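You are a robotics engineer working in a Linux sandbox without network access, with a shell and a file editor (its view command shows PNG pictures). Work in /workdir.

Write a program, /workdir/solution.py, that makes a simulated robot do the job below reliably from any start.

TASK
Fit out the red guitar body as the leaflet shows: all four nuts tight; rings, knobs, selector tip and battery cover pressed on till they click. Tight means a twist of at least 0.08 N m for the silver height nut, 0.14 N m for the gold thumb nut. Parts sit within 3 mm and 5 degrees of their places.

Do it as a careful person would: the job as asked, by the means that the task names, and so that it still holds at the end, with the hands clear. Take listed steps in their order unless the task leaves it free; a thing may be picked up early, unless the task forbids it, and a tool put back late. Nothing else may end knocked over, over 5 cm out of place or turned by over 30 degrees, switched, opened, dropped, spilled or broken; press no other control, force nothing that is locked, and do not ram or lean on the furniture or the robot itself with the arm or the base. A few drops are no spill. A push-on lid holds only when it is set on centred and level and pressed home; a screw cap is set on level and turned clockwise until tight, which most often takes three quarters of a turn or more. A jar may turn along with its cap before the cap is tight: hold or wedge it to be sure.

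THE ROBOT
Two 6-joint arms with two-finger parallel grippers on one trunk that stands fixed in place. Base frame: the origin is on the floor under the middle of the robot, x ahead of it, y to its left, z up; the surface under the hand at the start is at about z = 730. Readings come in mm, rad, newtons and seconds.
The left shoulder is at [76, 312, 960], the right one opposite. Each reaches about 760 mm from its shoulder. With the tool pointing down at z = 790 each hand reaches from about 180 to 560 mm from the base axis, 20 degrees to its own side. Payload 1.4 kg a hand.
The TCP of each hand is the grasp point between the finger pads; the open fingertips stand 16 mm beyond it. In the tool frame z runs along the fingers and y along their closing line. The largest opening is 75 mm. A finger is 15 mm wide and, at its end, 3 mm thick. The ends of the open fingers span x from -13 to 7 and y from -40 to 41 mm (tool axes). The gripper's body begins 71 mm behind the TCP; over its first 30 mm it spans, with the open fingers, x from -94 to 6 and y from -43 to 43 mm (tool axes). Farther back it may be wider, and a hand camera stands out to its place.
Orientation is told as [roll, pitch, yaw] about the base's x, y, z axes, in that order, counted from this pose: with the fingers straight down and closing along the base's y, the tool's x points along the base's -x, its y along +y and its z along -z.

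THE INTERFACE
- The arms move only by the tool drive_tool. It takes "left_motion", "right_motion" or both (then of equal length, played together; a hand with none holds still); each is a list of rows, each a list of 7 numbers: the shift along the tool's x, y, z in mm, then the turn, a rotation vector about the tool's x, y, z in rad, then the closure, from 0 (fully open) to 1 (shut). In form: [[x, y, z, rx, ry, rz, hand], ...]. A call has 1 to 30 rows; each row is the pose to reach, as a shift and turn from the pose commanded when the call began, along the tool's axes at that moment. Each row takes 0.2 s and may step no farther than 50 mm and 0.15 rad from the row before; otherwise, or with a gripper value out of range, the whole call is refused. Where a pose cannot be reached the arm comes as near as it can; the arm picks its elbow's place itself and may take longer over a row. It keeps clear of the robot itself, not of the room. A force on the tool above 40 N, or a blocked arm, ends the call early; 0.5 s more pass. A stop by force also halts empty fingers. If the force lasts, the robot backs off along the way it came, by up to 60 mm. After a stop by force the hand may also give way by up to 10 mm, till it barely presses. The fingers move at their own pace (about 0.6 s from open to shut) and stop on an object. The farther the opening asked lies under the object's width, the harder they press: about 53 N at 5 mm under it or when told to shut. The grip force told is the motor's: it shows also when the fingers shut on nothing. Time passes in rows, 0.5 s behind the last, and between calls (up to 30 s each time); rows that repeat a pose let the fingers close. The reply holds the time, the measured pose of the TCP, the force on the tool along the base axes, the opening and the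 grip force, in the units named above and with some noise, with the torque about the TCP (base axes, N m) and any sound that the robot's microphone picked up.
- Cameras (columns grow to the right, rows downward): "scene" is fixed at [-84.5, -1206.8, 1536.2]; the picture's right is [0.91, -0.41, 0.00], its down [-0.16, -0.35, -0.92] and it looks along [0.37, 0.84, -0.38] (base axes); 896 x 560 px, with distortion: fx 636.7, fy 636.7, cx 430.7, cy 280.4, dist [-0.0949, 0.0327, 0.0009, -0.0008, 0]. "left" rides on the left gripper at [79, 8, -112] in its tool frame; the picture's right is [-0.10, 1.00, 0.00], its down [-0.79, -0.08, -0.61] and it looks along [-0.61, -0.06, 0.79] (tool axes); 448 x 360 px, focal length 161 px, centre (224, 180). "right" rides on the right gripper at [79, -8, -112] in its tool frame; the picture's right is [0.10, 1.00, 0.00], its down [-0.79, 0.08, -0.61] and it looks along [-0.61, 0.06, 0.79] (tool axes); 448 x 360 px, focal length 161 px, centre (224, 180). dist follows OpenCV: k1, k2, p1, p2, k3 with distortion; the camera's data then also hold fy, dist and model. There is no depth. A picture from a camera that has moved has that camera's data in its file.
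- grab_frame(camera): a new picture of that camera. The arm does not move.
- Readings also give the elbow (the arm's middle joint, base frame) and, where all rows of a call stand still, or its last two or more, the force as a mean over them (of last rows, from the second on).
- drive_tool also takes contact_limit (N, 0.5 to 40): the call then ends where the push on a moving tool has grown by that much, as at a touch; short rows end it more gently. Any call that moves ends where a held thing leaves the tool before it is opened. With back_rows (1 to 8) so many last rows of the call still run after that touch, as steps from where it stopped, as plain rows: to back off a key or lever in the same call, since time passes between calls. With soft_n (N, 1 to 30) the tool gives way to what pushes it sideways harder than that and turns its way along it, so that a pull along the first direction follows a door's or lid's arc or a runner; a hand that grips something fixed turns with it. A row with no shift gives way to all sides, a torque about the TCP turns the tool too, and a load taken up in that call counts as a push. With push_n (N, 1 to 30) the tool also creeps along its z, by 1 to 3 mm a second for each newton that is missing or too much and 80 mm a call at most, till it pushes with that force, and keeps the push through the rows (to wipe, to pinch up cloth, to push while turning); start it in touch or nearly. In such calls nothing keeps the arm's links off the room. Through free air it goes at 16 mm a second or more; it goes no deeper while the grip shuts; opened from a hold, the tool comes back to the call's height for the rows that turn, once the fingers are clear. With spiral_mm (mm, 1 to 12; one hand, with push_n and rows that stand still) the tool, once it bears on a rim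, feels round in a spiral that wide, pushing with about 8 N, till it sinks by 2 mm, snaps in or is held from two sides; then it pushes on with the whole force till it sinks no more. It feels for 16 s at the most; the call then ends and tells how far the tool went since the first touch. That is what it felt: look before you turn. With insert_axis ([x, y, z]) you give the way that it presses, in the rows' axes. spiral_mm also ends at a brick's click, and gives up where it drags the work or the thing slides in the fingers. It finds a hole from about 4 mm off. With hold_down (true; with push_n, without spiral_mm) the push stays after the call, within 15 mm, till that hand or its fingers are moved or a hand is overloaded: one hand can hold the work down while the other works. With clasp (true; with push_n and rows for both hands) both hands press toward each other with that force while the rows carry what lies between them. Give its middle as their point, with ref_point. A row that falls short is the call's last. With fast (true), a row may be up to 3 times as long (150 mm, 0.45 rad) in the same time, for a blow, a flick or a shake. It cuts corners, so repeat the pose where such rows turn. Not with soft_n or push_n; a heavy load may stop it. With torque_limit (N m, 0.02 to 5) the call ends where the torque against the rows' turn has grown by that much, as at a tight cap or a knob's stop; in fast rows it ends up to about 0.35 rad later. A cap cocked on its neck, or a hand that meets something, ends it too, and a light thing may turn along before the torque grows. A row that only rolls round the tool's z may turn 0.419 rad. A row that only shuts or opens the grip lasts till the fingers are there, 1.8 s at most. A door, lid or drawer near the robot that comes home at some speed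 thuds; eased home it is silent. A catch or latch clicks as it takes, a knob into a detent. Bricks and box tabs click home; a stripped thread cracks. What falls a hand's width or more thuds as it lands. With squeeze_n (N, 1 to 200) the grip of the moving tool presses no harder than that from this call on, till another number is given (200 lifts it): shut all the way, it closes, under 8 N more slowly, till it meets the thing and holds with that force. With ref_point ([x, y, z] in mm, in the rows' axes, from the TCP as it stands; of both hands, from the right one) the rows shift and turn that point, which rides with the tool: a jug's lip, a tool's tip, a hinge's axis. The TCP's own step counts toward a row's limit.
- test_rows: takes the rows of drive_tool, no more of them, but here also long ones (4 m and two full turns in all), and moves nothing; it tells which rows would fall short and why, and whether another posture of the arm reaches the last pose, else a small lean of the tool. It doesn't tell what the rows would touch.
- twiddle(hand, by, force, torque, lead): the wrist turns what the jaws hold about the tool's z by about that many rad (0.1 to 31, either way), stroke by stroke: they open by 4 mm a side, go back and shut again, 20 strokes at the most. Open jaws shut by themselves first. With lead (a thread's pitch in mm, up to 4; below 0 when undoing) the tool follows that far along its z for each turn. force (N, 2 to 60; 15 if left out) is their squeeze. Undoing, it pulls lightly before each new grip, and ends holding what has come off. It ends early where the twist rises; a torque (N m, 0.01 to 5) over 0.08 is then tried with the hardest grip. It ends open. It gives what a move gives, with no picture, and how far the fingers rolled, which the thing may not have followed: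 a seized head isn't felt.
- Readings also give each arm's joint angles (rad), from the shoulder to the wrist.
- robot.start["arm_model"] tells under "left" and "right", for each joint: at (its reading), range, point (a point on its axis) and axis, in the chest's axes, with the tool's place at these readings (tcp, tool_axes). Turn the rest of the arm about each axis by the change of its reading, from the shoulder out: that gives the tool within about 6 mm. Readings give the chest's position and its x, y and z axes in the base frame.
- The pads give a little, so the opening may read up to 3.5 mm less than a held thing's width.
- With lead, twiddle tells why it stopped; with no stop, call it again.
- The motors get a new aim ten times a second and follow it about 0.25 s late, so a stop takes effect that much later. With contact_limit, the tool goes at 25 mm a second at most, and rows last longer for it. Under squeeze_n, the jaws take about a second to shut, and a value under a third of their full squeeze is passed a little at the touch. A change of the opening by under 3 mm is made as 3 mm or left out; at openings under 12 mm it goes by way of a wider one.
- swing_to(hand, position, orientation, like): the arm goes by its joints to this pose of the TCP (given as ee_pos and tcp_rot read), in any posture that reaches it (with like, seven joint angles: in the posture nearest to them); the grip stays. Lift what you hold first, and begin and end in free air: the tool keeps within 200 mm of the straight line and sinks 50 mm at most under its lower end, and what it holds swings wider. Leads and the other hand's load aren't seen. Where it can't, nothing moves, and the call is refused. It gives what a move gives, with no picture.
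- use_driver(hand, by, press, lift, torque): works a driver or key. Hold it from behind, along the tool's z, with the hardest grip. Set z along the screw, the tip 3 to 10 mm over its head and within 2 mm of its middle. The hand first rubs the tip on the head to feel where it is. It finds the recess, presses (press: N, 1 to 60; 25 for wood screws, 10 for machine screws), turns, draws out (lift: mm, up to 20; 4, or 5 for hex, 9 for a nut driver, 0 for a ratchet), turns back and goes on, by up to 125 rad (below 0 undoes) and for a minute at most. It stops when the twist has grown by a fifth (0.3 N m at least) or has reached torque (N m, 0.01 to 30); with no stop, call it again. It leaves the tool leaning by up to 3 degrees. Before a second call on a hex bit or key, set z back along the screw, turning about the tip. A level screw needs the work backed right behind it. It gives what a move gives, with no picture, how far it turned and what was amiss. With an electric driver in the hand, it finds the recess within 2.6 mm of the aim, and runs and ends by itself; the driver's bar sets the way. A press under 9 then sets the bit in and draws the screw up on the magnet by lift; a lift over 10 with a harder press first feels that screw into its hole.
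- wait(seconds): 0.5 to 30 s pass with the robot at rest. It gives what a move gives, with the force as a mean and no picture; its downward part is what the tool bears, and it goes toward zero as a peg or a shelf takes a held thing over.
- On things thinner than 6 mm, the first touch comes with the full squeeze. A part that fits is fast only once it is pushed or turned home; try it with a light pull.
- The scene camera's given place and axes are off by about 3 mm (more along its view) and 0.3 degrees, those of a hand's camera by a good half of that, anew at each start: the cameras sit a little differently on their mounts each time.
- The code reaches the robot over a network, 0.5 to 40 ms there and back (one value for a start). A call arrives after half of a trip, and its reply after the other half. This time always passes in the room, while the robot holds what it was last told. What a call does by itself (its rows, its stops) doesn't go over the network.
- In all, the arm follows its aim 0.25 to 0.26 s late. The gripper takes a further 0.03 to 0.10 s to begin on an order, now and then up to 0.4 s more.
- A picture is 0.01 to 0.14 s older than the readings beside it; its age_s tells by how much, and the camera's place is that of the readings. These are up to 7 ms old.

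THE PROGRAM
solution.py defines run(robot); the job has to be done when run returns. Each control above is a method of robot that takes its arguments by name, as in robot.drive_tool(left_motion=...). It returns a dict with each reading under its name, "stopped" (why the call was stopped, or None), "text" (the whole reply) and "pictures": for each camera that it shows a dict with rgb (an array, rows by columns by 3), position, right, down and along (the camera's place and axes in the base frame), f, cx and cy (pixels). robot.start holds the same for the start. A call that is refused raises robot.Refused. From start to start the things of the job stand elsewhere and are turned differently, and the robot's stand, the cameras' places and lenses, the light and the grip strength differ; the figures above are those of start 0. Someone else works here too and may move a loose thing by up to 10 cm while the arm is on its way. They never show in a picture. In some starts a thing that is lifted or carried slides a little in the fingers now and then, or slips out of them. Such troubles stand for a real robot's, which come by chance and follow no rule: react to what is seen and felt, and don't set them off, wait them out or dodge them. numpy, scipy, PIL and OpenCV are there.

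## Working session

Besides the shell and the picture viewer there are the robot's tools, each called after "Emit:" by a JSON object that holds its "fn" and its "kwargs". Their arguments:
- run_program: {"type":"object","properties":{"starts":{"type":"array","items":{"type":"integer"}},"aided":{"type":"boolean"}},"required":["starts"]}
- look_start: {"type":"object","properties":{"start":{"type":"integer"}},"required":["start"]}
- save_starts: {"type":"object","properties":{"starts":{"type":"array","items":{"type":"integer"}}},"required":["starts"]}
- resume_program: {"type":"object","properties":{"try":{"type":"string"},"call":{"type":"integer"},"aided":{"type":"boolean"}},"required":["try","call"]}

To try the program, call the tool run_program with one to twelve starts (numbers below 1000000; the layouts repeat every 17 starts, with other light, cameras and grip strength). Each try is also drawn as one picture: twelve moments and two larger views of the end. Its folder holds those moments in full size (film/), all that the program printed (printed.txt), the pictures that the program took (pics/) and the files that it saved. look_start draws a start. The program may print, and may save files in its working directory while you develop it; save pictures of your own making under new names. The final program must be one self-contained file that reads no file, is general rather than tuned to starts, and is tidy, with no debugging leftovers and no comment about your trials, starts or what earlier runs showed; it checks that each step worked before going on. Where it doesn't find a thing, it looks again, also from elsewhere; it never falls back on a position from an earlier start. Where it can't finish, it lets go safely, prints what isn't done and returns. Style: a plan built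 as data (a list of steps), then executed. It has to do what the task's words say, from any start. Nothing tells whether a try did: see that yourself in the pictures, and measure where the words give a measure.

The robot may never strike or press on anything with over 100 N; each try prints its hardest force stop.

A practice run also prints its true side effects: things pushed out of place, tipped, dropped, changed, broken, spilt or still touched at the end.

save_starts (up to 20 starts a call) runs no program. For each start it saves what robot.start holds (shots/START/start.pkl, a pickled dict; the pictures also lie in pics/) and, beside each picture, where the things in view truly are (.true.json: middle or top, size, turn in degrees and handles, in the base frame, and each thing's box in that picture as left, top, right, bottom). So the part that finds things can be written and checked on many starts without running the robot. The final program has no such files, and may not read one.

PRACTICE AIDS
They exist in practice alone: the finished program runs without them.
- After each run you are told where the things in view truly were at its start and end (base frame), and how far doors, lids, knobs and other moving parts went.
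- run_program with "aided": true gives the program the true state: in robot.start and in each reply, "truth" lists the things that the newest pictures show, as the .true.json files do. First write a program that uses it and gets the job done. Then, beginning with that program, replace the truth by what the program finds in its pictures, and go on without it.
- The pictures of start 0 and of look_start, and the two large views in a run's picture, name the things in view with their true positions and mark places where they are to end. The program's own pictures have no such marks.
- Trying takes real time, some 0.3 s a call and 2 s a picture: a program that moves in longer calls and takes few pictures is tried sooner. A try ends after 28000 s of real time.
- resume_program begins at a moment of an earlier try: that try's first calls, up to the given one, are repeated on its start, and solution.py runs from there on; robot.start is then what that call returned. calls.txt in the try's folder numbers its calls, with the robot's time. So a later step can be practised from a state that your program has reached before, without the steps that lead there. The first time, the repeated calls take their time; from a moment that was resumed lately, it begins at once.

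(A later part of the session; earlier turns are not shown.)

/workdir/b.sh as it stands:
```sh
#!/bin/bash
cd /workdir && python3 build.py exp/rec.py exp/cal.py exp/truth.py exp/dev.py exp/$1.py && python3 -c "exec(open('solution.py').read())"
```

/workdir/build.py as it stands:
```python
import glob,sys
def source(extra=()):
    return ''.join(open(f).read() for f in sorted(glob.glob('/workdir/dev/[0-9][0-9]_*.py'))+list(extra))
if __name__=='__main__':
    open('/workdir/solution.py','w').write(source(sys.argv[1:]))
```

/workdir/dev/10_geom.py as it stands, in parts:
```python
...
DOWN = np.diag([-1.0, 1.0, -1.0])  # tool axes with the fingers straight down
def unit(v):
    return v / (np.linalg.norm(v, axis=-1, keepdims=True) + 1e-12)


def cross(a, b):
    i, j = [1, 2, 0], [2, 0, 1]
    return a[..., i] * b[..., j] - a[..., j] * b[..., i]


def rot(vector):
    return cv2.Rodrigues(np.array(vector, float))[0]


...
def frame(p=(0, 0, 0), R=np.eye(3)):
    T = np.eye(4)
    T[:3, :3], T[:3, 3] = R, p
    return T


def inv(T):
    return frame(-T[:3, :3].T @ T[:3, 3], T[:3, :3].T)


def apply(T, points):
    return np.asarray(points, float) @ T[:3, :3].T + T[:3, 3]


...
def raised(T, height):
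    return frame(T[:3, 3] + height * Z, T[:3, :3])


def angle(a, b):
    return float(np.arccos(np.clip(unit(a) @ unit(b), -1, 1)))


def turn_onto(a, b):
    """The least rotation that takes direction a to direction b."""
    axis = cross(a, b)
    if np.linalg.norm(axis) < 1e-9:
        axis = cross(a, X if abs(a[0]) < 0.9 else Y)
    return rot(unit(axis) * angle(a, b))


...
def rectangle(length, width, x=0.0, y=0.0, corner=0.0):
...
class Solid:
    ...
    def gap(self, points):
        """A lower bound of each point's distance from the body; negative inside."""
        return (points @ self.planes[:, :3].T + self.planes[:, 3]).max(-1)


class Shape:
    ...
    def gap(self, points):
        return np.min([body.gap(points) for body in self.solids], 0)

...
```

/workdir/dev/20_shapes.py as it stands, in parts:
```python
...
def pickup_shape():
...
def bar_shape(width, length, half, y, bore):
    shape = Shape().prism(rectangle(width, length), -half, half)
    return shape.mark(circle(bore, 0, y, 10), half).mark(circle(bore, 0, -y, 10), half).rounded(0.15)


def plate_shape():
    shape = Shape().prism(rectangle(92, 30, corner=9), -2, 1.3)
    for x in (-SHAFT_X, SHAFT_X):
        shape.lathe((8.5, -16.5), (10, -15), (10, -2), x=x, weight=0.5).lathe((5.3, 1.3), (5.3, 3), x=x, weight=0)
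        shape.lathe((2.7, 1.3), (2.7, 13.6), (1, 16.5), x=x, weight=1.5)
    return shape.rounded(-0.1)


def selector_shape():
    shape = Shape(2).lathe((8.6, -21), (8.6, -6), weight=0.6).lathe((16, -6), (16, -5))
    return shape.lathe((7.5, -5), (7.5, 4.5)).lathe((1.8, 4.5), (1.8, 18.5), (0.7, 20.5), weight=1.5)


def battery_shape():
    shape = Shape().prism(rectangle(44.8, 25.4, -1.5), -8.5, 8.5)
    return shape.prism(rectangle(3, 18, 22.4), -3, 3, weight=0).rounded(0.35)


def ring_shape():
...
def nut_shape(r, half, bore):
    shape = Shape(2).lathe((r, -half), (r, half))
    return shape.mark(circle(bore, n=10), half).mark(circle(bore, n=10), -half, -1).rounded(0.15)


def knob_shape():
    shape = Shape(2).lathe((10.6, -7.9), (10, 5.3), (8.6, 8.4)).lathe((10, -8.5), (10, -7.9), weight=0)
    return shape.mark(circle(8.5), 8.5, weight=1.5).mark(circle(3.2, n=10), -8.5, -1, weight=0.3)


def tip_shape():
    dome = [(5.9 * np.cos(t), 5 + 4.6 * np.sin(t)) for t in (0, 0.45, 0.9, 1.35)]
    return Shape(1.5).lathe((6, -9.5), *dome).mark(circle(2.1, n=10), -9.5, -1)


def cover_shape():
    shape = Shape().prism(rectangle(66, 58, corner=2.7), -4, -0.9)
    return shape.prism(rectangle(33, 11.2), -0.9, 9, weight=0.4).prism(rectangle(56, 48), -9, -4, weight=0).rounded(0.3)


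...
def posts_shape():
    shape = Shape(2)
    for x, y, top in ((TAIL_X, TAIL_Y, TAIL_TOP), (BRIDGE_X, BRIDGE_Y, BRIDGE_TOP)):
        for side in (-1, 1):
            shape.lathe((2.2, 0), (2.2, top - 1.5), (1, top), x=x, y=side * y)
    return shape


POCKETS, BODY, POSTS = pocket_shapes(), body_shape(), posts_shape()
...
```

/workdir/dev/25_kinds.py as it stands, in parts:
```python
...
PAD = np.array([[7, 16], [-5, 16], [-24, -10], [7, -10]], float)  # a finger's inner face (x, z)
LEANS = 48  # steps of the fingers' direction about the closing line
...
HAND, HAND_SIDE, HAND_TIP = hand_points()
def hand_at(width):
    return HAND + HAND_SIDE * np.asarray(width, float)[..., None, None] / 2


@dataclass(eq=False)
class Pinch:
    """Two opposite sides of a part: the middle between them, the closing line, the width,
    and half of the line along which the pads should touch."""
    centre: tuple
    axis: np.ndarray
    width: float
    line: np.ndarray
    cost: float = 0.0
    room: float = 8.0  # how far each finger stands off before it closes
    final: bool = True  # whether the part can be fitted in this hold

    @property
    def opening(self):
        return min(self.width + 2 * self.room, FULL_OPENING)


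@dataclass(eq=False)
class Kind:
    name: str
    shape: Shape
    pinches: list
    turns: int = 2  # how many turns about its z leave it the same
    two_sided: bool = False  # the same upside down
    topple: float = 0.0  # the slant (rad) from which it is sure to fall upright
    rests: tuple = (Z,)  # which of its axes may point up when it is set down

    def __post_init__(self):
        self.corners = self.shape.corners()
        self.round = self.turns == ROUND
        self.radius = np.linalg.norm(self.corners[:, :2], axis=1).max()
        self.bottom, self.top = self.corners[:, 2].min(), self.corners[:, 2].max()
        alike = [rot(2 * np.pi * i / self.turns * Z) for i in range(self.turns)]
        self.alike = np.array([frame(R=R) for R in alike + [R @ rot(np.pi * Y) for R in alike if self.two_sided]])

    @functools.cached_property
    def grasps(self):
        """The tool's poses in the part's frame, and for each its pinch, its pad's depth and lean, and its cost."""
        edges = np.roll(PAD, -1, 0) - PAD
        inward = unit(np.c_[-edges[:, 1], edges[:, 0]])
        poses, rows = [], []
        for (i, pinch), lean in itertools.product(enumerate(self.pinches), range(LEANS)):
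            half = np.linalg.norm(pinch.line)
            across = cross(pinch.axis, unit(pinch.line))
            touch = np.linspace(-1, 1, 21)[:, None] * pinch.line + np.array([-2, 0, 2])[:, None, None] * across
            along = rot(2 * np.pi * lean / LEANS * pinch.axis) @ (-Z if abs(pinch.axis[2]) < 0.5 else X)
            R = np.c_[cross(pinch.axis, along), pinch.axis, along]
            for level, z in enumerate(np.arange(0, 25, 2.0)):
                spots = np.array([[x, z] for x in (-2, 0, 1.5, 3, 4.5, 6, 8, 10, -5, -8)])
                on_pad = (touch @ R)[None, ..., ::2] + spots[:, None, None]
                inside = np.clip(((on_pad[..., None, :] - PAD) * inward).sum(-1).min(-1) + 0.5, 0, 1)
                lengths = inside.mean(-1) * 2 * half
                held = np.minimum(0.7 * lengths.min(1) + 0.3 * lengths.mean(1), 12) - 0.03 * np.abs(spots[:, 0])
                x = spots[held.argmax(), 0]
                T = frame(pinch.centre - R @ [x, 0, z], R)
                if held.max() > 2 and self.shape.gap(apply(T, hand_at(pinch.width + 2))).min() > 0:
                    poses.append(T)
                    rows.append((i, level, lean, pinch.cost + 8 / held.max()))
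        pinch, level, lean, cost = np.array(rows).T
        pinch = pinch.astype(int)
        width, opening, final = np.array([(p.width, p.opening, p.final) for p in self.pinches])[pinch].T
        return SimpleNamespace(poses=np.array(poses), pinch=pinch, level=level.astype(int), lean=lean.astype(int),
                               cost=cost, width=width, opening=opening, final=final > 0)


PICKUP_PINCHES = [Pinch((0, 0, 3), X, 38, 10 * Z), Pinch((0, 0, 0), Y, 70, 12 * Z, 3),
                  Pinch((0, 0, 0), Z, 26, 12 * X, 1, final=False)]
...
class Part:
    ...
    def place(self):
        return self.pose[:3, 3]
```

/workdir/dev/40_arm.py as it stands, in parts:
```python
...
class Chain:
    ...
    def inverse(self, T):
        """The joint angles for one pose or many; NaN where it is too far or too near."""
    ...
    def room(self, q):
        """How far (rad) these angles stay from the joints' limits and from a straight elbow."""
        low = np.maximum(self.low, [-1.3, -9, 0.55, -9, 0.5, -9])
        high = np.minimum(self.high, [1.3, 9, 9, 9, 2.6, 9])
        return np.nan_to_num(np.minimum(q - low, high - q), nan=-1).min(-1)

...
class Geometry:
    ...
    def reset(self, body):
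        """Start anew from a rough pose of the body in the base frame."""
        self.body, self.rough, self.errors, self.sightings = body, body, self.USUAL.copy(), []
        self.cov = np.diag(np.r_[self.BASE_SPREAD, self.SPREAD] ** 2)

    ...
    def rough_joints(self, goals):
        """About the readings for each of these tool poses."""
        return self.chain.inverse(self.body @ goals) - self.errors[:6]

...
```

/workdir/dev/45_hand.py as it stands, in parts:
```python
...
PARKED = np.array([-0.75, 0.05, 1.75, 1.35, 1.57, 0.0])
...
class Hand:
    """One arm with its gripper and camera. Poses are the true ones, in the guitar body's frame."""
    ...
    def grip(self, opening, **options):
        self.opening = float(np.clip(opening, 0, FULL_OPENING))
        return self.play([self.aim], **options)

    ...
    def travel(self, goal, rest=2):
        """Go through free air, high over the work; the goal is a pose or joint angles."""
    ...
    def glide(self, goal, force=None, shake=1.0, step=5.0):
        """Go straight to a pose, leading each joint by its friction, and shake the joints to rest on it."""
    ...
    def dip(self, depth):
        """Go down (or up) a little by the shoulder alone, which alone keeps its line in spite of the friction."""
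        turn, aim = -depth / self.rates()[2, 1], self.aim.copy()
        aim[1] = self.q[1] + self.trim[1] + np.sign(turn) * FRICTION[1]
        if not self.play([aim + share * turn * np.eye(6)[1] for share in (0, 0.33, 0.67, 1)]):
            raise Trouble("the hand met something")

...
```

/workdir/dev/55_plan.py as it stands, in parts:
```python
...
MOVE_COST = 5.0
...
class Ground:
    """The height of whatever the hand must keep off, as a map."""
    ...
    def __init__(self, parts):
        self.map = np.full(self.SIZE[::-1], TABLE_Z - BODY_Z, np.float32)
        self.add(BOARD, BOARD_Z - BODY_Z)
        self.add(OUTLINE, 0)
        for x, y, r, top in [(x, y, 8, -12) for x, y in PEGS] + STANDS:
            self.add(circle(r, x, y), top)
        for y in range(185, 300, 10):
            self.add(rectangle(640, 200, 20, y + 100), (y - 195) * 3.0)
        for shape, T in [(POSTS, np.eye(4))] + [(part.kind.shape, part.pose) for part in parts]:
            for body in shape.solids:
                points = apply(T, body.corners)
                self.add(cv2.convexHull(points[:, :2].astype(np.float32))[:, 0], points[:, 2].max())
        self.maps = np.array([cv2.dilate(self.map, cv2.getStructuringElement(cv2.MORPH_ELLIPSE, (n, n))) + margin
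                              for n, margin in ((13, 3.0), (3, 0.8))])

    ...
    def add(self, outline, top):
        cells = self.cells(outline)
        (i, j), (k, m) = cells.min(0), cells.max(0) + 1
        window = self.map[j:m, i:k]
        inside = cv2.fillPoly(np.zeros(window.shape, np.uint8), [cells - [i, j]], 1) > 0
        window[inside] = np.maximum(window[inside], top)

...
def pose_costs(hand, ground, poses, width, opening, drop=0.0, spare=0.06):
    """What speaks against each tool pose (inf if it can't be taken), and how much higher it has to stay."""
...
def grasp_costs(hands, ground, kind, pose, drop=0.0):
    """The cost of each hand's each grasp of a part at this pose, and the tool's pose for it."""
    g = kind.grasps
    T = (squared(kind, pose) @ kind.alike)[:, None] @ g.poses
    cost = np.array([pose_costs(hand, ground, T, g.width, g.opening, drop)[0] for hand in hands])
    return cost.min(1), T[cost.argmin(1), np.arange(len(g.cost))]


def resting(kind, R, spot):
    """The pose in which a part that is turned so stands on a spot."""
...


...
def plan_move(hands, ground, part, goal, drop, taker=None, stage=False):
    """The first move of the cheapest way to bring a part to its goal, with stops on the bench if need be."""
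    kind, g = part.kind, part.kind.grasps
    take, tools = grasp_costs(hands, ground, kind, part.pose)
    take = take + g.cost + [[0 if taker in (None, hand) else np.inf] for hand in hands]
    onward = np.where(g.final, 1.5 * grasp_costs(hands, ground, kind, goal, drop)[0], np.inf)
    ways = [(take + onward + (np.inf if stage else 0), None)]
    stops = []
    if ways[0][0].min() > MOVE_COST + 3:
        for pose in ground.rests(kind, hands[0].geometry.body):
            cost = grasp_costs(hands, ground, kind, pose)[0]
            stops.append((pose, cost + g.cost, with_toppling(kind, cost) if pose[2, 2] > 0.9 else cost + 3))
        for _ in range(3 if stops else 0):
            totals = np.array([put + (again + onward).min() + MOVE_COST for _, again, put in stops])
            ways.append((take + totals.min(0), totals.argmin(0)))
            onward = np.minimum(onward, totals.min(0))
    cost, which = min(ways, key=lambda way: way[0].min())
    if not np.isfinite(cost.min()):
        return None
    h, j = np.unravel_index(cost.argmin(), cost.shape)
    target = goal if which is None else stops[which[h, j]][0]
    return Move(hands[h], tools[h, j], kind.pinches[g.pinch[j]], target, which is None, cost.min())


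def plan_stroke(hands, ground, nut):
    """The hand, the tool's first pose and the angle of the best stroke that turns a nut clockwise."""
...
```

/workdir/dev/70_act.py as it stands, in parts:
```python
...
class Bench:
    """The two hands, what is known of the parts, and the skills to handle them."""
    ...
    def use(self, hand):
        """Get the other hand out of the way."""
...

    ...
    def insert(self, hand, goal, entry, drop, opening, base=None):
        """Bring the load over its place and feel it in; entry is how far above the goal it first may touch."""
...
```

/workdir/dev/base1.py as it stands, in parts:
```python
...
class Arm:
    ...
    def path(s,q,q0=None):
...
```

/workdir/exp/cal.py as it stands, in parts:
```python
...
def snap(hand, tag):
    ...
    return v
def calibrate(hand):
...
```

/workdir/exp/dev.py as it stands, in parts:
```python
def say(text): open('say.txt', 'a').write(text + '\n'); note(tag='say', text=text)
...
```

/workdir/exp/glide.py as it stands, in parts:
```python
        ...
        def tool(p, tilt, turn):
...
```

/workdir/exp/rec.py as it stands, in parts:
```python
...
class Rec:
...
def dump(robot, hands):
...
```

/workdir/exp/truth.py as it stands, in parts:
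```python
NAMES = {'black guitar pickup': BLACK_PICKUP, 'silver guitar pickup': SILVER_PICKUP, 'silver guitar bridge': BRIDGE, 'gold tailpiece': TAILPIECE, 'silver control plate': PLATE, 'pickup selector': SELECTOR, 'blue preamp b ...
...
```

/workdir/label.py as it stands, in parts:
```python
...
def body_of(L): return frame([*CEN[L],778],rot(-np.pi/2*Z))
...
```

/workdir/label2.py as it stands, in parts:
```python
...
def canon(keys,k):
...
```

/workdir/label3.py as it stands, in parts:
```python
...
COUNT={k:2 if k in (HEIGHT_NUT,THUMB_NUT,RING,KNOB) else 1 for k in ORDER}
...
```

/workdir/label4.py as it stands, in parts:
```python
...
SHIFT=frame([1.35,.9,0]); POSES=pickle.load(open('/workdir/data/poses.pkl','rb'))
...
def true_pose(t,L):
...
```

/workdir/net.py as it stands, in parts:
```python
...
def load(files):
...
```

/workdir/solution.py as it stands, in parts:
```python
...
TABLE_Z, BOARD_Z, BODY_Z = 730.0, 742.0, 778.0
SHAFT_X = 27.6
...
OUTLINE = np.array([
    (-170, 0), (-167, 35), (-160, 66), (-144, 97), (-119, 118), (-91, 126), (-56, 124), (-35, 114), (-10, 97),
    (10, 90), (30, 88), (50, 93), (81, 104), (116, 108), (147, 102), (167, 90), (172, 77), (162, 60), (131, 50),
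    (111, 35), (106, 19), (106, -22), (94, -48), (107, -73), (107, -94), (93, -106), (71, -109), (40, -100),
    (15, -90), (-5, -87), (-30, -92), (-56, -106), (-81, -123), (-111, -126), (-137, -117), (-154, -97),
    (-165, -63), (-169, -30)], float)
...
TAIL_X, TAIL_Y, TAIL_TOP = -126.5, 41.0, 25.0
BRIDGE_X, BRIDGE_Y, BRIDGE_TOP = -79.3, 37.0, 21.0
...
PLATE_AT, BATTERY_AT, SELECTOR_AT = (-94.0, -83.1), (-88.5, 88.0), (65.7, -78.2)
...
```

View /workdir/tmp/a.png

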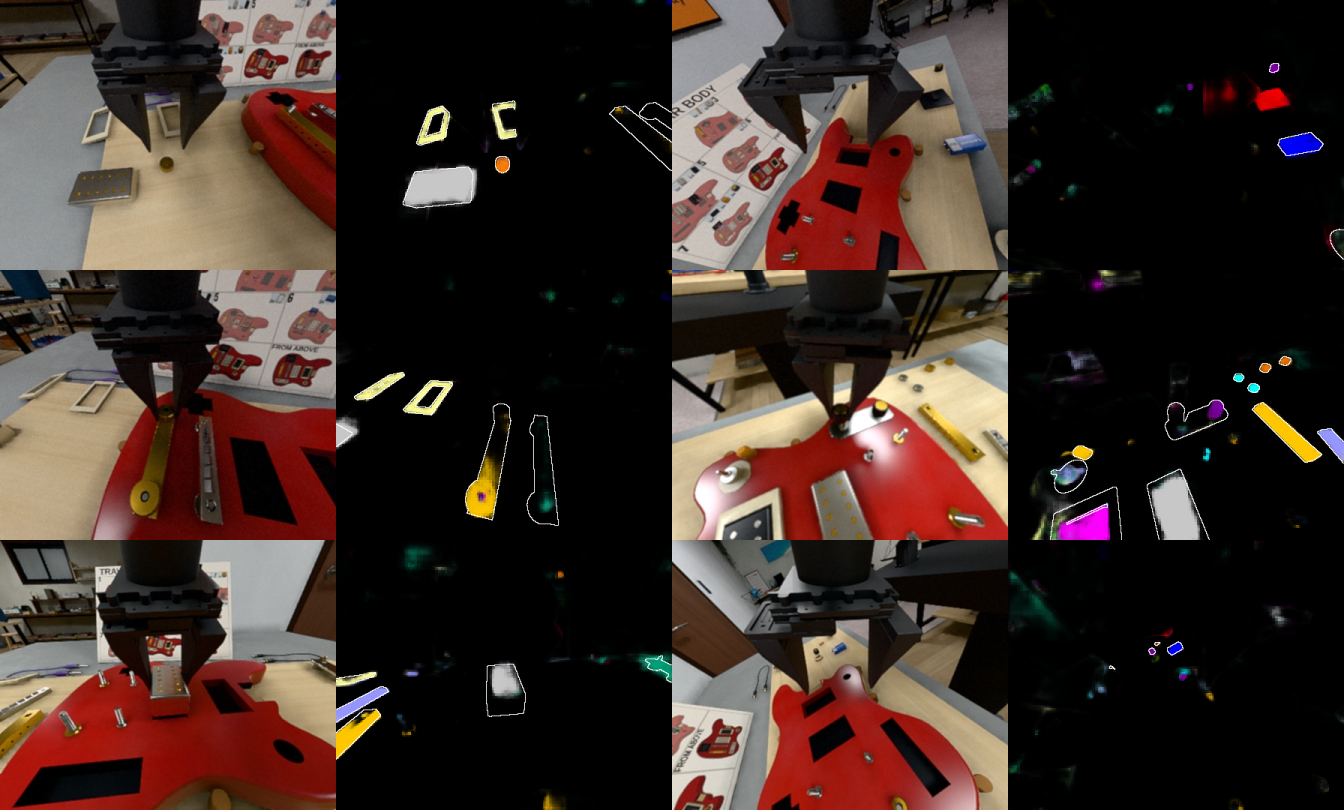

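```bash
cd /workdir && python3 - <<'E'
p='dev/25_kinds.py'; s=open(p).read()
a=s.index('    @functools.cached_property\n    def grasps'); b=s.index('        pinch, level, lean, cost = np.array(rows).T')
s=s[:a]+'''    @functools.cached_property
    def grasps(self):
        """The tool's poses in the part's frame, and for each its pinch, its pad's depth and lean, and its cost."""
        edges = np.roll(PAD, -1, 0) - PAD
        inward = unit(np.c_[-edges[:, 1], edges[:, 0]])
        poses, rows = [], []
        for (i, pinch), lean in itertools.product(enumerate(self.pinches), range(LEANS)):
            half = np.linalg.norm(pinch.line)
            across = cross(pinch.axis, unit(pinch.line))
            touch = np.linspace(-1, 1, 21)[:, None] * pinch.line + np.array([-2, 0, 2])[:, None, None] * across
            along = rot(2 * np.pi * lean / LEANS * pinch.axis) @ (-Z if abs(pinch.axis[2]) < 0.5 else X)
            R = np.c_[cross(pinch.axis, along), pinch.axis, along]
            for level, z in enumerate(np.arange(0, 25, 2.0)):
                spots = np.array([[x, z] for x in (-2, 0, 1.5, 3, 4.5, 6, 8, 10, -5, -8)])
                on_pad = (touch @ R)[None, ..., ::2] + spots[:, None, None]
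                inside = np.clip(((on_pad[..., None, :] - PAD) * inward).sum(-1).min(-1) + 0.5, 0, 1)
                lengths = inside.mean(-1) * 2 * half
                held = np.minimum(0.7 * lengths.min(1) + 0.3 * lengths.mean(1), 12) - 0.03 * np.abs(spots[:, 0])
                x = spots[held.argmax(), 0]
                T = frame(pinch.centre - R @ [x, 0, z], R)
                if held.max() > 2 and self.shape.gap(apply(T, hand_at(pinch.width + 2) + 2 * Z)).min() > 0:
                    poses.append(T)
                    rows.append((i, level, lean, pinch.cost + 8 / held.max()))
'''+s[b:]
a=s.index('PICKUP_PINCHES ='); b=s.index('@dataclass(eq=False)\nclass Part')
s=s[:a]+'''def wall_pinches(centre, axis, width, reach):
    along = cross(Z, axis)
    return [Pinch(centre * axis + s * along, side * axis, width, 4 * Z, 1, final=False)
            for s in (-reach, 0, reach) for side in (-1, 1)]


SIDES = (Z, X, -X)
PICKUP_PINCHES = [Pinch((0, 0, 3), X, 38, 10 * Z), Pinch((0, 0, 0), Y, 70, 12 * Z, 3),
                  Pinch((0, 0, 0), Z, 26, 12 * X, 1, final=False)]
TAILPIECE = Kind("tailpiece", bar_shape(18, 102, 6.5, 41, 3.8),
                 [Pinch((0, y, 0), X, 18, 6.5 * Z, abs(y) / 15, final=abs(y) < 30) for y in (0, -22, 22, -44, 44)]
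                 + [Pinch((0, 0, 0), Z, 13, 9 * X, 1, final=False)], lies=SIDES + (-Z,), rests=SIDES)
HEIGHT_NUT = Kind("height nut", nut_shape(9.9, 4, 2.7),
                  [Pinch((0, 0, 0), Y, 20, 4 * Z), Pinch((0, 0, 0), Z, 8, 8 * X, 1, final=False)],
                  ROUND, True, 0.55, lies=(Z, X), rests=(Z, X))
BRIDGE = Kind("bridge", bar_shape(14, 92, 5, 37, 3.3),
              [Pinch((0, y, 0), X, 14, 5 * Z, abs(y) / 15, final=abs(y) < 30) for y in (0, -20, 20, -40, 40)]
              + [Pinch((0, 0, 0), Z, 10, 7 * X, 1, final=False)], lies=SIDES + (-Z,), rests=SIDES)
THUMB_NUT = Kind("thumb nut", nut_shape(10.4, 6, 3.3),
                 [Pinch((0, 0, 0), Y, 21, 6 * Z), Pinch((0, 0, 0), Z, 12, 8 * X, 1, final=False)],
                 ROUND, True, 0.55, lies=(Z, X), rests=(Z, X))
SILVER_PICKUP, BLACK_PICKUP = (Kind(colour + " pickup", pickup_shape(), PICKUP_PINCHES, topple=0.4,
                                    lies=SIDES + (-Z,), rests=SIDES) for colour in ("silver", "black"))
RING = Kind("ring", ring_shape(),
            [Pinch((0, 0, 0), X, 52, 4 * Z), *wall_pinches(41, Y, 10, 9), *wall_pinches(22.9, X, 6.2, 24)])
BATTERY = Kind("battery", battery_shape(),
               [Pinch((0, 0, 0), Y, 26, 8.5 * Z), Pinch((0, 0, 0), X, 48, 8.5 * Z, 1),
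                Pinch((0, 0, 0), Z, 17, 12 * Y, 1, final=False)], topple=0.4, lies=(Z, Y, -Y, -Z), rests=(Z, Y, -Y))
SELECTOR = Kind("selector", selector_shape(),
                [Pinch((0, 0, 0), Y, 15, 4.5 * Z, room=7), Pinch((0, 0, 12), Y, 3.6, 7 * Z, 2.5, room=10),
                 Pinch((0, 0, -5.5), Y, 32, 4 * Z, 3, final=False)], ROUND, lies=(Z, X))
PLATE = Kind("control plate", plate_shape(),
             [Pinch((x, 0, -0.3), Y, 30, 8 * X, abs(x) / 15, final=not x) for x in (0, -SHAFT_X, SHAFT_X)]
             + [Pinch((SHAFT_X, 0, 9), rot(turn * Z) @ X, 5.4, 5 * Z, 2, final=False) for turn in np.arange(8) * np.pi / 4],
             lies=(Z, Y, -Y), topple=0.3)
COVER = Kind("battery cover", cover_shape(),
             [Pinch((0, 0, 4), Y, 11.2, 5 * Z), Pinch((0, 0, 4), X, 33, 5 * Z, 0.5)], topple=0.4)
TIP = Kind("selector tip", tip_shape(), [Pinch((0, 0, -1.5), Y, 12, 7.5 * Z)], ROUND, topple=0.27,
           lies=(Z, X), rests=(Z, X))
KNOB = Kind("knob", knob_shape(), [Pinch((0, 0, -1), Y, 21, 7 * Z), Pinch((0, 0, 0), Z, 17, 8 * X, 1, final=False)],
            ROUND, topple=0.4, lies=(Z, X, -Z), rests=(Z, X))
KINDS = [TAILPIECE, HEIGHT_NUT, BRIDGE, THUMB_NUT, SILVER_PICKUP, BLACK_PICKUP, RING, BATTERY, SELECTOR, PLATE,
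         COVER, TIP, KNOB]


'''+s[b:]
s=s.replace('''    rests: tuple = (Z,)  # which of its axes may point up when it is set down
''','''    lies: tuple = (Z,)  # which of its axes may point up where it is found
    rests: tuple = (Z,)  # and which when it is set down
''')
s+='''
    @property
    def upright(self):
        return (abs(self.pose[2, 2]) if self.kind.two_sided else self.pose[2, 2]) > 0.9995
'''
open(p,'w').write(s)

p='dev/55_plan.py'; s=open(p).read()
s=s.replace('''        for y in range(185, 300, 10):
            self.add(rectangle(640, 200, 20, y + 100), (y - 195) * 3.0)
''','''        for side in (-1, 1):
            self.add(rectangle(220, 70, side * 350, 200), TABLE_Z - BODY_Z + 12)
        for y in range(190, 300, 10):
            self.add(rectangle(640, 200, 20, y + 100), (y - 205) * 3.0)
''') if 0 else s
s=s.replace('''    ways = [(take + onward + (np.inf if stage else 0), None)]''','''    ways = [(take + onward + (np.inf if stage or not part.upright else 0), None)]''')
s=s.replace('''    onward = np.where(g.final, 1.5 * grasp_costs(hands, ground, kind, goal, drop)[0], np.inf)''','''    leaning = np.arccos(np.clip(-g.poses[:, 2, 2] if not kind.two_sided else np.abs(g.poses[:, 2, 2]), -1, 1))
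    onward = np.where(g.final, 1.5 * grasp_costs(hands, ground, kind, goal, drop)[0] + g.cost + 8 * leaning ** 2, np.inf)''')
s=s.replace('''        for _ in range(3 if stops else 0):
            totals = np.array([put + (again + onward).min() + MOVE_COST for _, again, put in stops])
            ways.append((take + totals.min(0), totals.argmin(0)))
            onward = np.minimum(onward, totals.min(0))''','''        between = np.full_like(onward, np.inf)
        for _ in range(4 if stops else 0):
            totals = np.array([put + (again + (np.minimum(onward, between) if pose[2, 2] > 0.9 else between)).min()
                               for pose, again, put in stops]) + MOVE_COST
            between = totals.min(0)
            ways.append((take + between, totals.argmin(0)))''')
open(p,'w').write(s)
E
cat > tmp/t3.py <<'E'
import sys; sys.path.insert(0,'/workdir')
from label4 import *
GO=[(TAILPIECE,TAIL_X,0,9,6),(HEIGHT_NUT,BRIDGE_X,-37,11,2),(HEIGHT_NUT,BRIDGE_X,37,11,2),(BRIDGE,BRIDGE_X,0,15,6),(THUMB_NUT,TAIL_X,-41,28,2),(THUMB_NUT,TAIL_X,41,28,2),(SILVER_PICKUP,-28.5,0,-1,8),(BLACK_PICKUP,47.6,0,-1,8),(RING,-28.5,0,4,2),(RING,47.6,0,4,2),(BATTERY,*BATTERY_AT,-14,16),(SELECTOR,*SELECTOR_AT,5,5),(PLATE,*PLATE_AT,2,5),(COVER,*BATTERY_AT,5,2),(TIP,*SELECTOR_AT,24,1),(KNOB,PLATE_AT[0]-27.6,PLATE_AT[1],15,1),(KNOB,PLATE_AT[0]+27.6,PLATE_AT[1],15,1)]
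def layout(L):
    st=pickle.load(open(f'shots/{L}/start.pkl','rb')); rb=SimpleNamespace(start=st); hands=[Hand(rb,s) for s in ('left','right')]
    body=body_of(L)@inv(SHIFT)
    for h in hands: h.geometry.reset(body)
    seen={}; import json
    for c in ['scene','left','right']:
        for t in json.load(open(f'shots/{L}/pics/000_{c}.true.json'))['things']:
            if t['name'] in NAMES: seen[canon(POSES,key(L,t))]=t
    parts=[Part(NAMES[t['name']],true_pose(t,L)[0],None) for t in seen.values()]
    for k,T in POSES.items():
        if k[0]==L and k not in seen and sum(p.kind is NAMES[k[1]] for p in parts)<COUNT[NAMES[k[1]]]: parts.append(Part(NAMES[k[1]],frame(apply(SHIFT@inv(body_of(L)),k[2:5]),T[:3,:3]),None))
    for p in parts:
        if abs(p.pose[2,2])>.998: p.pose=resting(p.kind,turn_onto(p.pose[:3,2],Z*np.sign(p.pose[2,2]))@p.pose[:3,:3],np.r_[p.place[:2],-36 if p.place[2]+p.kind.bottom>-42 else -48])
    return hands,parts,body
if __name__=='__main__':
  for L in map(int,sys.argv[1:]):
    hands,parts,body=layout(L); out=[]; t=time.time(); total=0
    for kind,x,y,z,drop in GO:
        c=[p for p in parts if p.kind is kind and not p.fitted]
        if not c: out.append('(no %s)'%kind.name); continue
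        p=c[0]; goal=frame([x,y,z]); txt=''; at=apply(body,p.place).round().astype(int); T0=np.degrees(angle(p.pose[:3,2],Z))
        for n in range(6):
            m=plan_move(hands,Ground([q for q in parts if q is not p]),p,goal,drop)
            if m is None: txt+=' NONE%s T%d'%(at,T0); break
            txt+=' %s%d'%(m.hand.side[0],np.degrees(angle(m.tool[:3,2],-Z))); total+=1
            if m.final: break
            p.pose=m.target
        else: txt+=' LOOP'
        p.pose=goal; p.fitted=True
        if kind in (HEIGHT_NUT,THUMB_NUT):
            p.pose=raised(goal,-5 if kind is HEIGHT_NUT else -6); s=plan_stroke(hands,Ground([q for q in parts if q is not p]),p)
            txt+=' NOSTROKE' if s is None else ' [%s%d/%d]'%(s[0].side[0],np.degrees(angle(s[1][:3,2],-Z)),np.degrees(s[2]))
        out.append(kind.name.split()[-1][:3]+txt)
    print('L%d'%L,CEN[L],'%d moves %.0fs:'%(total,time.time()-t),';'.join(out),flush=True)
E
export OMP_NUM_THREADS=1 OPENBLAS_NUM_THREADS=1; timeout 560 python3 tmp/t3.py 10 9 4 16
```

```text
L10 (567, -108) 19 moves 48s: tai l30;nut l7 r7 [r22/90];nut NONE[436 322 740] T52 [r45/90];bri l29;nut l14 [l30/119];nut l37 [l45/75];pic l7 r22;pic l0 r15;rin NONE[700 330 742] T9;rin l22 r15;bat NONE[ 390 -342  751] T0;sel r0;pla r25 r14;cov NONE[ 653 -530  748] T8;tip r27 r0;kno r45;kno r0
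L9 (467, 42) 23 moves 35s: tai l0;nut l0 [l0/180];nut l0 [l7/180];bri l0;nut r4 r52 l0 [l0/180];nut NONE[623 240 736] T0 [l7/180];pic l0;pic l15;rin l22;rin l12 r7;bat r0 l0;sel r0;pla r12 l0;cov r11 l7;tip r10 r0;kno l7;kno r0
L4 (567, -58) 15 moves 29s: tai l22;nut l7 [l22/90];nut NONE[410 248 746] T0 [l37/59];bri NONE[724  11 735] T0;nut l7 [l22/119];nut l29 [l45/105];pic l37;pic l0 r22;rin NONE[630 362 746] T0;rin NONE[653 174 746] T0;bat NONE[363 -38 739] T0;sel r0;pla r22;cov NONE[ 659 -345  751] T0;tip r35 r0;kno r47 l45 l0;kno r7
L16 (467, -108) 19 moves 10s: tai l7;nut l0 [r0/180];nut r7 [r22/135];bri l15;nut l0 [l7/180];nut l7 [l22/119];pic l30;pic l0 r0;rin l6 r15;rin l0 r15;bat r29;sel r13 r0;pla r0;(no battery cover);tip NONE[ 469 -547  736] T88;kno r0;kno r0
```

```bash
cd /workdir && cat > tmp/t4.py <<'E'
from t3 import *
hands,parts,body=layout(10); c=hands[0].chain
print(np.diff(c.points[:5],axis=0),c.wrist,c.low,c.high,c.shoulder, np.arctan2(*np.diff(c.points[:5],axis=0)[2][[0,2]]))
for z in (748,790):
  for turn in (0,.5,1,1.57,2.1):
    out=[]
    for tilt in (0,15,30,40,50,60,70):
        R=rot(-np.radians(tilt)*Y)@rot(turn*Z)@DOWN; r=np.arange(300,800,2.); T=np.array([frame(c.shoulder*[1,1,0]+[x,0,z],R) for x in r]); q=c.inverse(T)
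        ok=c.room(q)>.06; fin=np.isfinite(q).all(1)
        low=(hand_at(30)@R.T)[~HAND_TIP,2].min()-(hand_at(30)@R.T)[HAND_TIP,2].min()
        out.append('%d: %s/%s (%d)'%(tilt,int(r[ok].max()) if ok.any() else '-',int(r[fin].max()),low))
    print(z,turn,'  '.join(out))
E
cd tmp; python3 -c "
import os,sys; sys.path.insert(0,'/workdir/tmp'); os.chdir('/workdir'); exec(open('tmp/t4.py').read())"
```

```text
[[ 20.05   0.    40.9 ]
 [ -0.08   0.   264.03]
 [-59.98   0.   244.99]
 [  0.     0.    74.05]] [ -43.99    0.   -166.26] [-2.58 -1.54  0.03 -1.54  0.03 -2.06] [3.02 2.06 3.05 1.54 3.11 2.06] [ 60.1 299.8 919. ] -0.24010841101966796
748 0 0: 482/490 (37)  15: 546/554 (35)  30: 608/618 (31)  40: 648/656 (27)  50: 682/690 (15)  60: 710/718 (-12)  70: 730/738 (-40)
748 0.5 0: 486/496 (37)  15: 550/558 (34)  30: 612/622 (29)  40: 650/660 (25)  50: 684/694 (18)  60: 712/720 (-7)  70: 730/740 (-35)
748 1 0: 500/510 (37)  15: 564/572 (33)  30: 624/634 (28)  40: 662/670 (23)  50: 692/702 (18)  60: 716/726 (12)  70: 732/740 (-10)
748 1.57 0: 524/532 (37)  15: 586/596 (33)  30: 644/654 (28)  40: 678/688 (23)  50: 706/714 (18)  60: 724/734 (12)  70: 734/742 (0)
748 2.1 0: 398/556 (37)  15: 428/618 (31)  30: 428/674 (23)  40: 412/704 (16)  50: 382/728 (-1)  60: -/742 (-20)  70: -/746 (-36)
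790 0 0: 478/486 (37)  15: 540/550 (35)  30: 604/614 (31)  40: 646/654 (27)  50: 682/690 (15)  60: 712/722 (-12)  70: 736/744 (-40)
790 0.5 0: 482/492 (37)  15: 546/554 (34)  30: 610/618 (29)  40: 650/658 (25)  50: 686/694 (18)  60: 714/724 (-7)  70: 736/744 (-35)
790 1 0: 496/506 (37)  15: 560/568 (33)  30: 622/632 (28)  40: 660/670 (23)  50: 694/702 (18)  60: 720/730 (12)  70: 738/748 (-10)
790 1.57 0: 520/528 (37)  15: 582/592 (33)  30: 644/652 (28)  40: 678/688 (23)  50: 708/718 (18)  60: 730/740 (12)  70: 744/752 (0)
790 2.1 0: 398/552 (37)  15: 428/614 (31)  30: 428/672 (23)  40: 412/706 (16)  50: 382/732 (-1)  60: -/748 (-20)  70: -/756 (-36)
```

```bash
cd /workdir && cat > r.sh <<'E'
#!/bin/bash
cd /workdir; export OMP_NUM_THREADS=1 OPENBLAS_NUM_THREADS=1 PYTHONPATH=/workdir:/workdir/tmp; exec python3 "$@"
E
chmod +x r.sh; cat > tmp/t4.py <<'E'
from t3 import *
def why(L,step):
    hands,parts,body=layout(L)
    for kind,x,y,z,drop in GO[:step]:
        p=[p for p in parts if p.kind is kind and not p.fitted][0]; p.fitted=True; p.pose=frame([x,y,z-(5 if 'nut' in kind.name else 0)])
    kind,x,y,z,drop=GO[step]; p=[p for p in parts if p.kind is kind and not p.fitted][0]; gr=Ground([q for q in parts if q is not p]); g=kind.grasps
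    T=(frame([x,y,z])@kind.alike)[:,None]@g.poses; tilt=np.degrees(np.arccos(np.abs(g.poses[:,2,2]))); low=np.array([(apply(P,hand_at(w))[:,2]).min()-kind.bottom for P,w in zip(g.poses,g.width)])
    print('L',L,kind.name,len(g.cost))
    for h in hands:
        c,l=pose_costs(h,gr,T,g.width,g.opening,99); l=np.where(np.isfinite(c),l,np.inf).min(0); ok=np.isfinite(l)&(low>.8)&g.final
        for j in sorted(np.flatnonzero(ok),key=lambda j:l[j]+g.cost[j])[:3]: print('  ',h.side,'tilt %.0f lift %.1f low %.1f cost %.1f pinch %d'%(tilt[j],l[j],low[j],g.cost[j],g.pinch[j]))
why(4,2); why(10,2); why(4,10); why(10,10); why(4,13); why(10,13); why(4,8)
import json; print({t['name'] for c in ('scene','left','right') for t in json.load(open(f'shots/4/pics/000_{c}.true.json'))['things']}-set(NAMES))
E
./r.sh tmp/t4.py
```

```text
Traceback (most recent call last):
  File "/workdir/tmp/t4.py", line 1, in <module>
    from t3 import *
  File "/workdir/tmp/t3.py", line 2, in <module>
    from label4 import *
  File "/workdir/label4.py", line 2, in <module>
    from label3 import *
  File "/workdir/label3.py", line 2, in <module>
    from label2 import *
  File "/workdir/label2.py", line 2, in <module>
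    from label import *
  File "/workdir/label.py", line 2, in <module>
    from rl import *
  File "/workdir/rl.py", line 2, in <module>
    from lib import *
  File "/workdir/lib.py", line 2, in <module>
    exec(compile(build.source(),'<lib>','exec'))
    ~~~~^^^^^^^^^^^^^^^^^^^^^^^^^^^^^^^^^^^^^^^^
ModuleNotFoundError: No module named 'cv2'
```

```bash
cd /workdir && sed -i 's#PYTHONPATH=/workdir:/workdir/tmp#PYTHONPATH=/workdir:/workdir/tmp:$PYTHONPATH#' r.sh && ./r.sh tmp/t4.py
```

```text
L 4 height nut 900
L 10 height nut 900
L 4 battery 1530
   left tilt 45 lift 23.0 low 6.0 cost 2.8 pinch 1
   left tilt 45 lift 25.5 low 3.6 cost 2.1 pinch 1
   left tilt 45 lift 26.9 low 2.1 cost 1.8 pinch 1
L 10 battery 1530
   left tilt 53 lift 30.1 low 6.5 cost 3.3 pinch 1
   left tilt 53 lift 32.5 low 4.1 cost 2.2 pinch 1
   left tilt 53 lift 44.0 low 1.7 cost 1.8 pinch 1
   right tilt 45 lift 23.0 low 6.0 cost 2.8 pinch 1
   right tilt 45 lift 25.5 low 3.6 cost 2.1 pinch 1
   right tilt 45 lift 26.9 low 2.1 cost 1.8 pinch 1
L 4 battery cover 44
L 10 battery cover 44
L 4 ring 4028
set()
```

```bash
cd /workdir && cat > exp/m5.py <<'E'
def run(robot):
    robot = Rec(robot); bench = Bench(robot)
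    try:
        for hand in sorted(bench.hands, key=lambda h: h.q[0]): hand.travel(PARKED, 0)
        for h in bench.hands:
            bench.use(h); calibrate(h); h.grip(0)
            for roll, tilt in [(0, t) for t in (-50, -42, -35, -25, -12, 0, 12, 25, 35, 45, 52, 58, 64, 70, 76)] + [(r, t) for r in (45, -90) for t in (30, 50, 60, 68, 76)]:
                best = None
                for at in ((10, -60), (10, -20), (10, 20), (10, 70), (100, 70), (-35, -70)):
                    for az in np.radians(np.arange(-60, 61, 15)):
                        R = rot((np.pi / 2 + az) * Z) @ rot(-np.radians(tilt) * Y) @ rot(np.radians(roll) * Z) @ DOWN
                        pts = hand_at(0) @ R.T; T = frame([*at, -pts[HAND_TIP, 2].min()], R); p = apply(T, hand_at(0)); low = p[p[:, 2] < max(p[:, 2].min(), -10) + 28]
                        if min(h.chain.room(h.geometry.rough_joints(raised(T, z))) for z in (0, 50)) < .08 or low[:, 0].min() < -68: continue
                        c = apply(T, [[80, 0, -105]] if tilt > 40 else [[-94, 0, -71]] if tilt < -30 else [[0, 0, 16]])[0]
                        s = cv2.pointPolygonTest(OUTLINE.astype(np.float32), c[:2].tolist(), True) - abs(az) * 10
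                        if s > 5 and (best is None or s > best[0]): best = (s, T, max(0, -p[:, 2].min()))
                if best is None: continue
                _, T, up = best
                try:
                    h.travel(raised(T, up + 30), 1); h.glide(raised(T, up + 6))
                    for k in range(8):
                        z = h.pose[2, 3]; h.dip(7)
                        if z - h.pose[2, 3] < 2.5: break
                    v = snap(h, 'touch'); P = v.tool; n = P[2, :3]
                    model = apply(P, hand_at(0))[:, 2]
                    say('%s roll %d tilt %d: n %s z %.1f (%.1f) model tips %.1f rest %.1f at %s dips %d' % (h.side[0], roll, tilt, np.array2string(n, precision=3), P[2, 3], h.pose[2, 3], model[HAND_TIP].min(), model[~HAND_TIP].min(), P[:2, 3], k))
                    h.glide(raised(h.pose, 30), shake=0, step=10)
                except Trouble as e:
                    say('trouble %s' % e); h.glide(raised(h.pose, 30), shake=0, step=10)
    except Exception:
        say(traceback.format_exc())
    dump(robot, bench.hands)
E
./b.sh m5 && echo ok
```

```text
ok
```

Emit:
{"fn": "run_program", "kwargs": {"starts": [9,10]}}

```text
start 9: the program ran to its end; ended at 582 s after 356 calls; force stops 0; side effects: none; picture: runs/019_start9/film.png
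truly, at the start (base frame, mm): black guitar pickup middle [436.0, 425.0, 755.0], turned -90.0 degrees; silver guitar pickup middle [439.0, 356.0, 755.0], turned -123.0 degrees; silver guitar bridge middle [505.0, 451.0, 747.0], turned -16.0 degrees; gold tailpiece middle [295.0, 455.0, 748.0], turned 21.0 degrees; silver control plate middle [615.0, -261.0, 754.0], turned 120.0 degrees; pickup selector middle [579.0, -341.0, 763.0], turned 171.0 degrees; blue preamp battery middle [455.0, -304.0, 750.0], turned 83.0 degrees; cream pickup ring middle [604.0, 371.0, 747.0], turned -128.0 degrees; silver height nut middle [282.0, 169.0, 746.0], turned -36.0 degrees; gold thumb nut middle [263.0, 77.0, 740.0], turned -82.0 degrees; silver height nut middle [435.0, 273.0, 746.0], turned -15.0 degrees; gold thumb nut middle [623.0, 240.0, 736.0], turned 94.0 degrees; black control knob middle [337.0, -161.0, 750.0], turned 9.0 degrees; black control knob middle [492.0, -206.0, 750.0], turned 88.0 degrees; orange selector tip middle [455.0, -225.0, 748.0], turned 124.0 degrees; black battery cover middle [405.0, -380.0, 748.0], turned 8.0 degrees
truly, at the end (base frame, mm): black guitar pickup middle [436.0, 425.0, 755.0], turned -90.0 degrees; silver guitar pickup middle [439.0, 356.0, 755.0], turned -123.0 degrees; silver guitar bridge middle [505.0, 451.0, 747.0], turned -16.0 degrees; gold tailpiece middle [295.0, 455.0, 748.0], turned 21.0 degrees; silver control plate middle [615.0, -261.0, 754.0], turned 120.0 degrees; cream pickup ring middle [629.0, 476.0, 742.0], turned -103.0 degrees; cream pickup ring middle [604.0, 371.0, 747.0], turned -128.0 degrees; silver height nut middle [282.0, 169.0, 746.0], turned -36.0 degrees; gold thumb nut middle [263.0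, 77.0, 740.0], turned -82.0 degrees; silver height nut middle [435.0, 273.0, 746.0], turned -15.0 degrees; gold thumb nut middle [623.0, 240.0, 736.0], turned 94.0 degrees; black control knob middle [337.0, -161.0, 750.0], turned 9.0 degrees; black control knob middle [492.0, -206.0, 750.0], turned 88.0 degrees; black battery cover middle [405.0, -380.0, 748.0], turned 8.0 degrees; red travel guitar body middle [467.0, 42.0, 773.0], turned -90.0 degrees; travel guitar work board middle [446.0, 40.0, 746.0], turned -90.0 degrees

start 10: the program ran to its end; ended at 439 s after 259 calls; force stops 0; side effects: none; picture: runs/019_start10/film.png
truly, at the start (base frame, mm): black guitar pickup middle [559.0, 250.0, 755.0], turned -2.0 degrees; silver guitar pickup middle [522.0, 180.0, 755.0], turned 87.0 degrees; silver guitar bridge middle [658.0, 129.0, 747.0], turned 89.0 degrees; gold tailpiece middle [389.0, 155.0, 748.0], turned -25.0 degrees; silver control plate middle [543.0, -543.0, 754.0], turned -148.0 degrees; pickup selector middle [444.0, -473.0, 763.0], turned -42.0 degrees; blue preamp battery middle [390.0, -342.0, 750.0], turned -14.0 degrees; cream pickup ring middle [700.0, 330.0, 742.0], turned -11.0 degrees; cream pickup ring middle [649.0, 195.0, 746.0], turned -90.0 degrees; silver height nut middle [563.0, 111.0, 746.0], turned -86.0 degrees; gold thumb nut middle [383.0, 274.0, 748.0], turned -19.0 degrees; silver height nut middle [436.0, 322.0, 740.0], turned -11.0 degrees; gold thumb nut middle [407.0, 65.0, 748.0], turned -10.0 degrees; black control knob middle [705.0, -367.0, 750.0], turned -32.0 degrees; black control knob middle [567.0, -423.0, 750.0], turned 134.0 degrees; orange selector tip middle [402.0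, -236.0, 748.0], turned 68.0 degrees
truly, at the end (base frame, mm): black guitar pickup middle [559.0, 250.0, 755.0], turned -2.0 degrees; silver guitar pickup middle [522.0, 180.0, 755.0], turned 87.0 degrees; silver guitar bridge middle [658.0, 129.0, 747.0], turned 89.0 degrees; silver control plate middle [543.0, -543.0, 754.0], turned -148.0 degrees; pickup selector middle [444.0, -473.0, 763.0], turned -42.0 degrees; blue preamp battery middle [390.0, -342.0, 750.0], turned -14.0 degrees; cream pickup ring middle [700.0, 330.0, 742.0], turned -11.0 degrees; cream pickup ring middle [649.0, 195.0, 746.0], turned -90.0 degrees; black control knob middle [705.0, -367.0, 750.0], turned -32.0 degrees; black control knob middle [567.0, -423.0, 750.0], turned 134.0 degrees; black battery cover middle [653.0, -530.0, 748.0], turned -180.0 degrees; red travel guitar body middle [567.0, -108.0, 773.0], turned -90.0 degrees; travel guitar work board middle [546.0, -110.0, 746.0], turned -90.0 degrees; black power plug middle [740.0, -380.0, 736.0], turned 0.0 degrees; black power plug middle [782.0, -380.0, 736.0], turned 0.0 degrees; travel guitar leaflet middle [883.0, -124.0, 863.0], turned -91.0 degrees
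```

```bash
cd /workdir && cat runs/019_start9/say.txt runs/019_start10/say.txt | sed -e 's/n \[[^]]*\] //' -e 's/ model//' -e 's/ at .*dips/ d/' | sort -k3,3n -k5,5n | cut -c1-70 | awk '{k=$3" "$5; if(k!=o){printf "\n%s", k}; o=k; printf " | %s tips %s rest %s", $1,$10,$12}'
```

```text
-90 30: | l tips -0.1 rest 28.7 | l tips 0.5 rest 29.2 | r tips -0.3 rest 28.2 | r tips 0.5 rest 29.0
-90 50: | l tips -0.6 rest 17.6 | l tips 4.0 rest 21.8 | r tips -0.8 rest 17.4 | r tips -0.7 rest 17.4
-90 60: | l tips 8.0 rest 9.8 | l tips -1.3 rest 0.0 | r tips -0.3 rest 2.3 | r tips -1.4 rest 0.5
-90 68: | l tips -1.3 rest -11.6 | r tips 2.3 rest -7.7 | r tips 3.4 rest -6.4
-90 76: | l tips 11.0 rest -12.3 | r tips 15.0 rest -8.0 | r tips 15.8 rest -7.4
0 -50: | r tips 23.9 rest 8.6
0 -42: | r tips 10.2 rest 10.3
0 -35: | r tips 2.1 rest 14.5
0 -25: | l tips 1.2 rest 21.7 | r tips 1.2 rest 21.9 | r tips 1.9 rest 22.1
0 -12: | l tips 0.7 rest 30.1 | r tips 0.7 rest 30.2 | r tips 3.2 rest 32.9
0 0: | l tips 0.1 rest 36.7 | r tips 0.2 rest 36.9 | r tips 0.9 rest 37.7
0 12: | l tips 0.0 rest 36.1 | r tips -0.0 rest 36.1 | r tips 0.7 rest 36.8
0 25: | l tips -0.0 rest 33.2 | l tips 0.5 rest 33.8 | r tips -0.1 rest 33.3 | r tips 0.5 rest 33.8
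0 35: | l tips -0.1 rest 29.9 | l tips 0.4 rest 30.3 | r tips -0.2 rest 29.8 | r tips 0.4 rest 30.4
0 45: | l tips -0.8 rest 25.0 | r tips -0.5 rest 25.3 | r tips -0.0 rest 25.8
0 52: | l tips -0.6 rest 10.3 | r tips -0.5 rest 10.5 | r tips 0.0 rest 10.9
0 58: | l tips -0.4 rest -4.3 | r tips 5.5 rest 0.2 | r tips 5.8 rest 0.2
0 64: | l tips 3.7 rest -13.9 | l tips 28.2 rest 3.5 | r tips 22.6 rest 0.5 | r tips 22.7 rest 0.1
0 70: | l tips 21.4 rest -13.3 | l tips 39.4 rest 1.0 | r tips 39.8 rest 0.8 | r tips 40.3 rest 1.1
0 76: | l tips 38.1 rest -13.4 | l tips 62.8 rest 6.6 | r tips 56.3 rest 1.1 | r tips 56.9 rest 0.8
45 30: | l tips -0.4 rest 29.1 | l tips 0.3 rest 29.7 | r tips -0.5 rest 28.9 | r tips 0.1 rest 29.2
45 50: | l tips -1.1 rest 18.5 | l tips 4.4 rest 23.5 | r tips -0.8 rest 18.9 | r tips 2.6 rest 22.1
45 60: | l tips -0.9 rest -4.5 | l tips 6.3 rest 1.9 | r tips -0.8 rest -3.3 | r tips -0.4 rest -4.1
45 68: | l tips 13.3 rest -8.2 | l tips 31.0 rest 4.7 | r tips -0.7 rest -19.5 | r tips -0.5 rest -18.9
45 76: | l tips 35.9 rest -8.3 | l tips 51.2 rest 3.3 | r tips 18.3 rest -21.3 | r tips 18.6 rest -21.1
```

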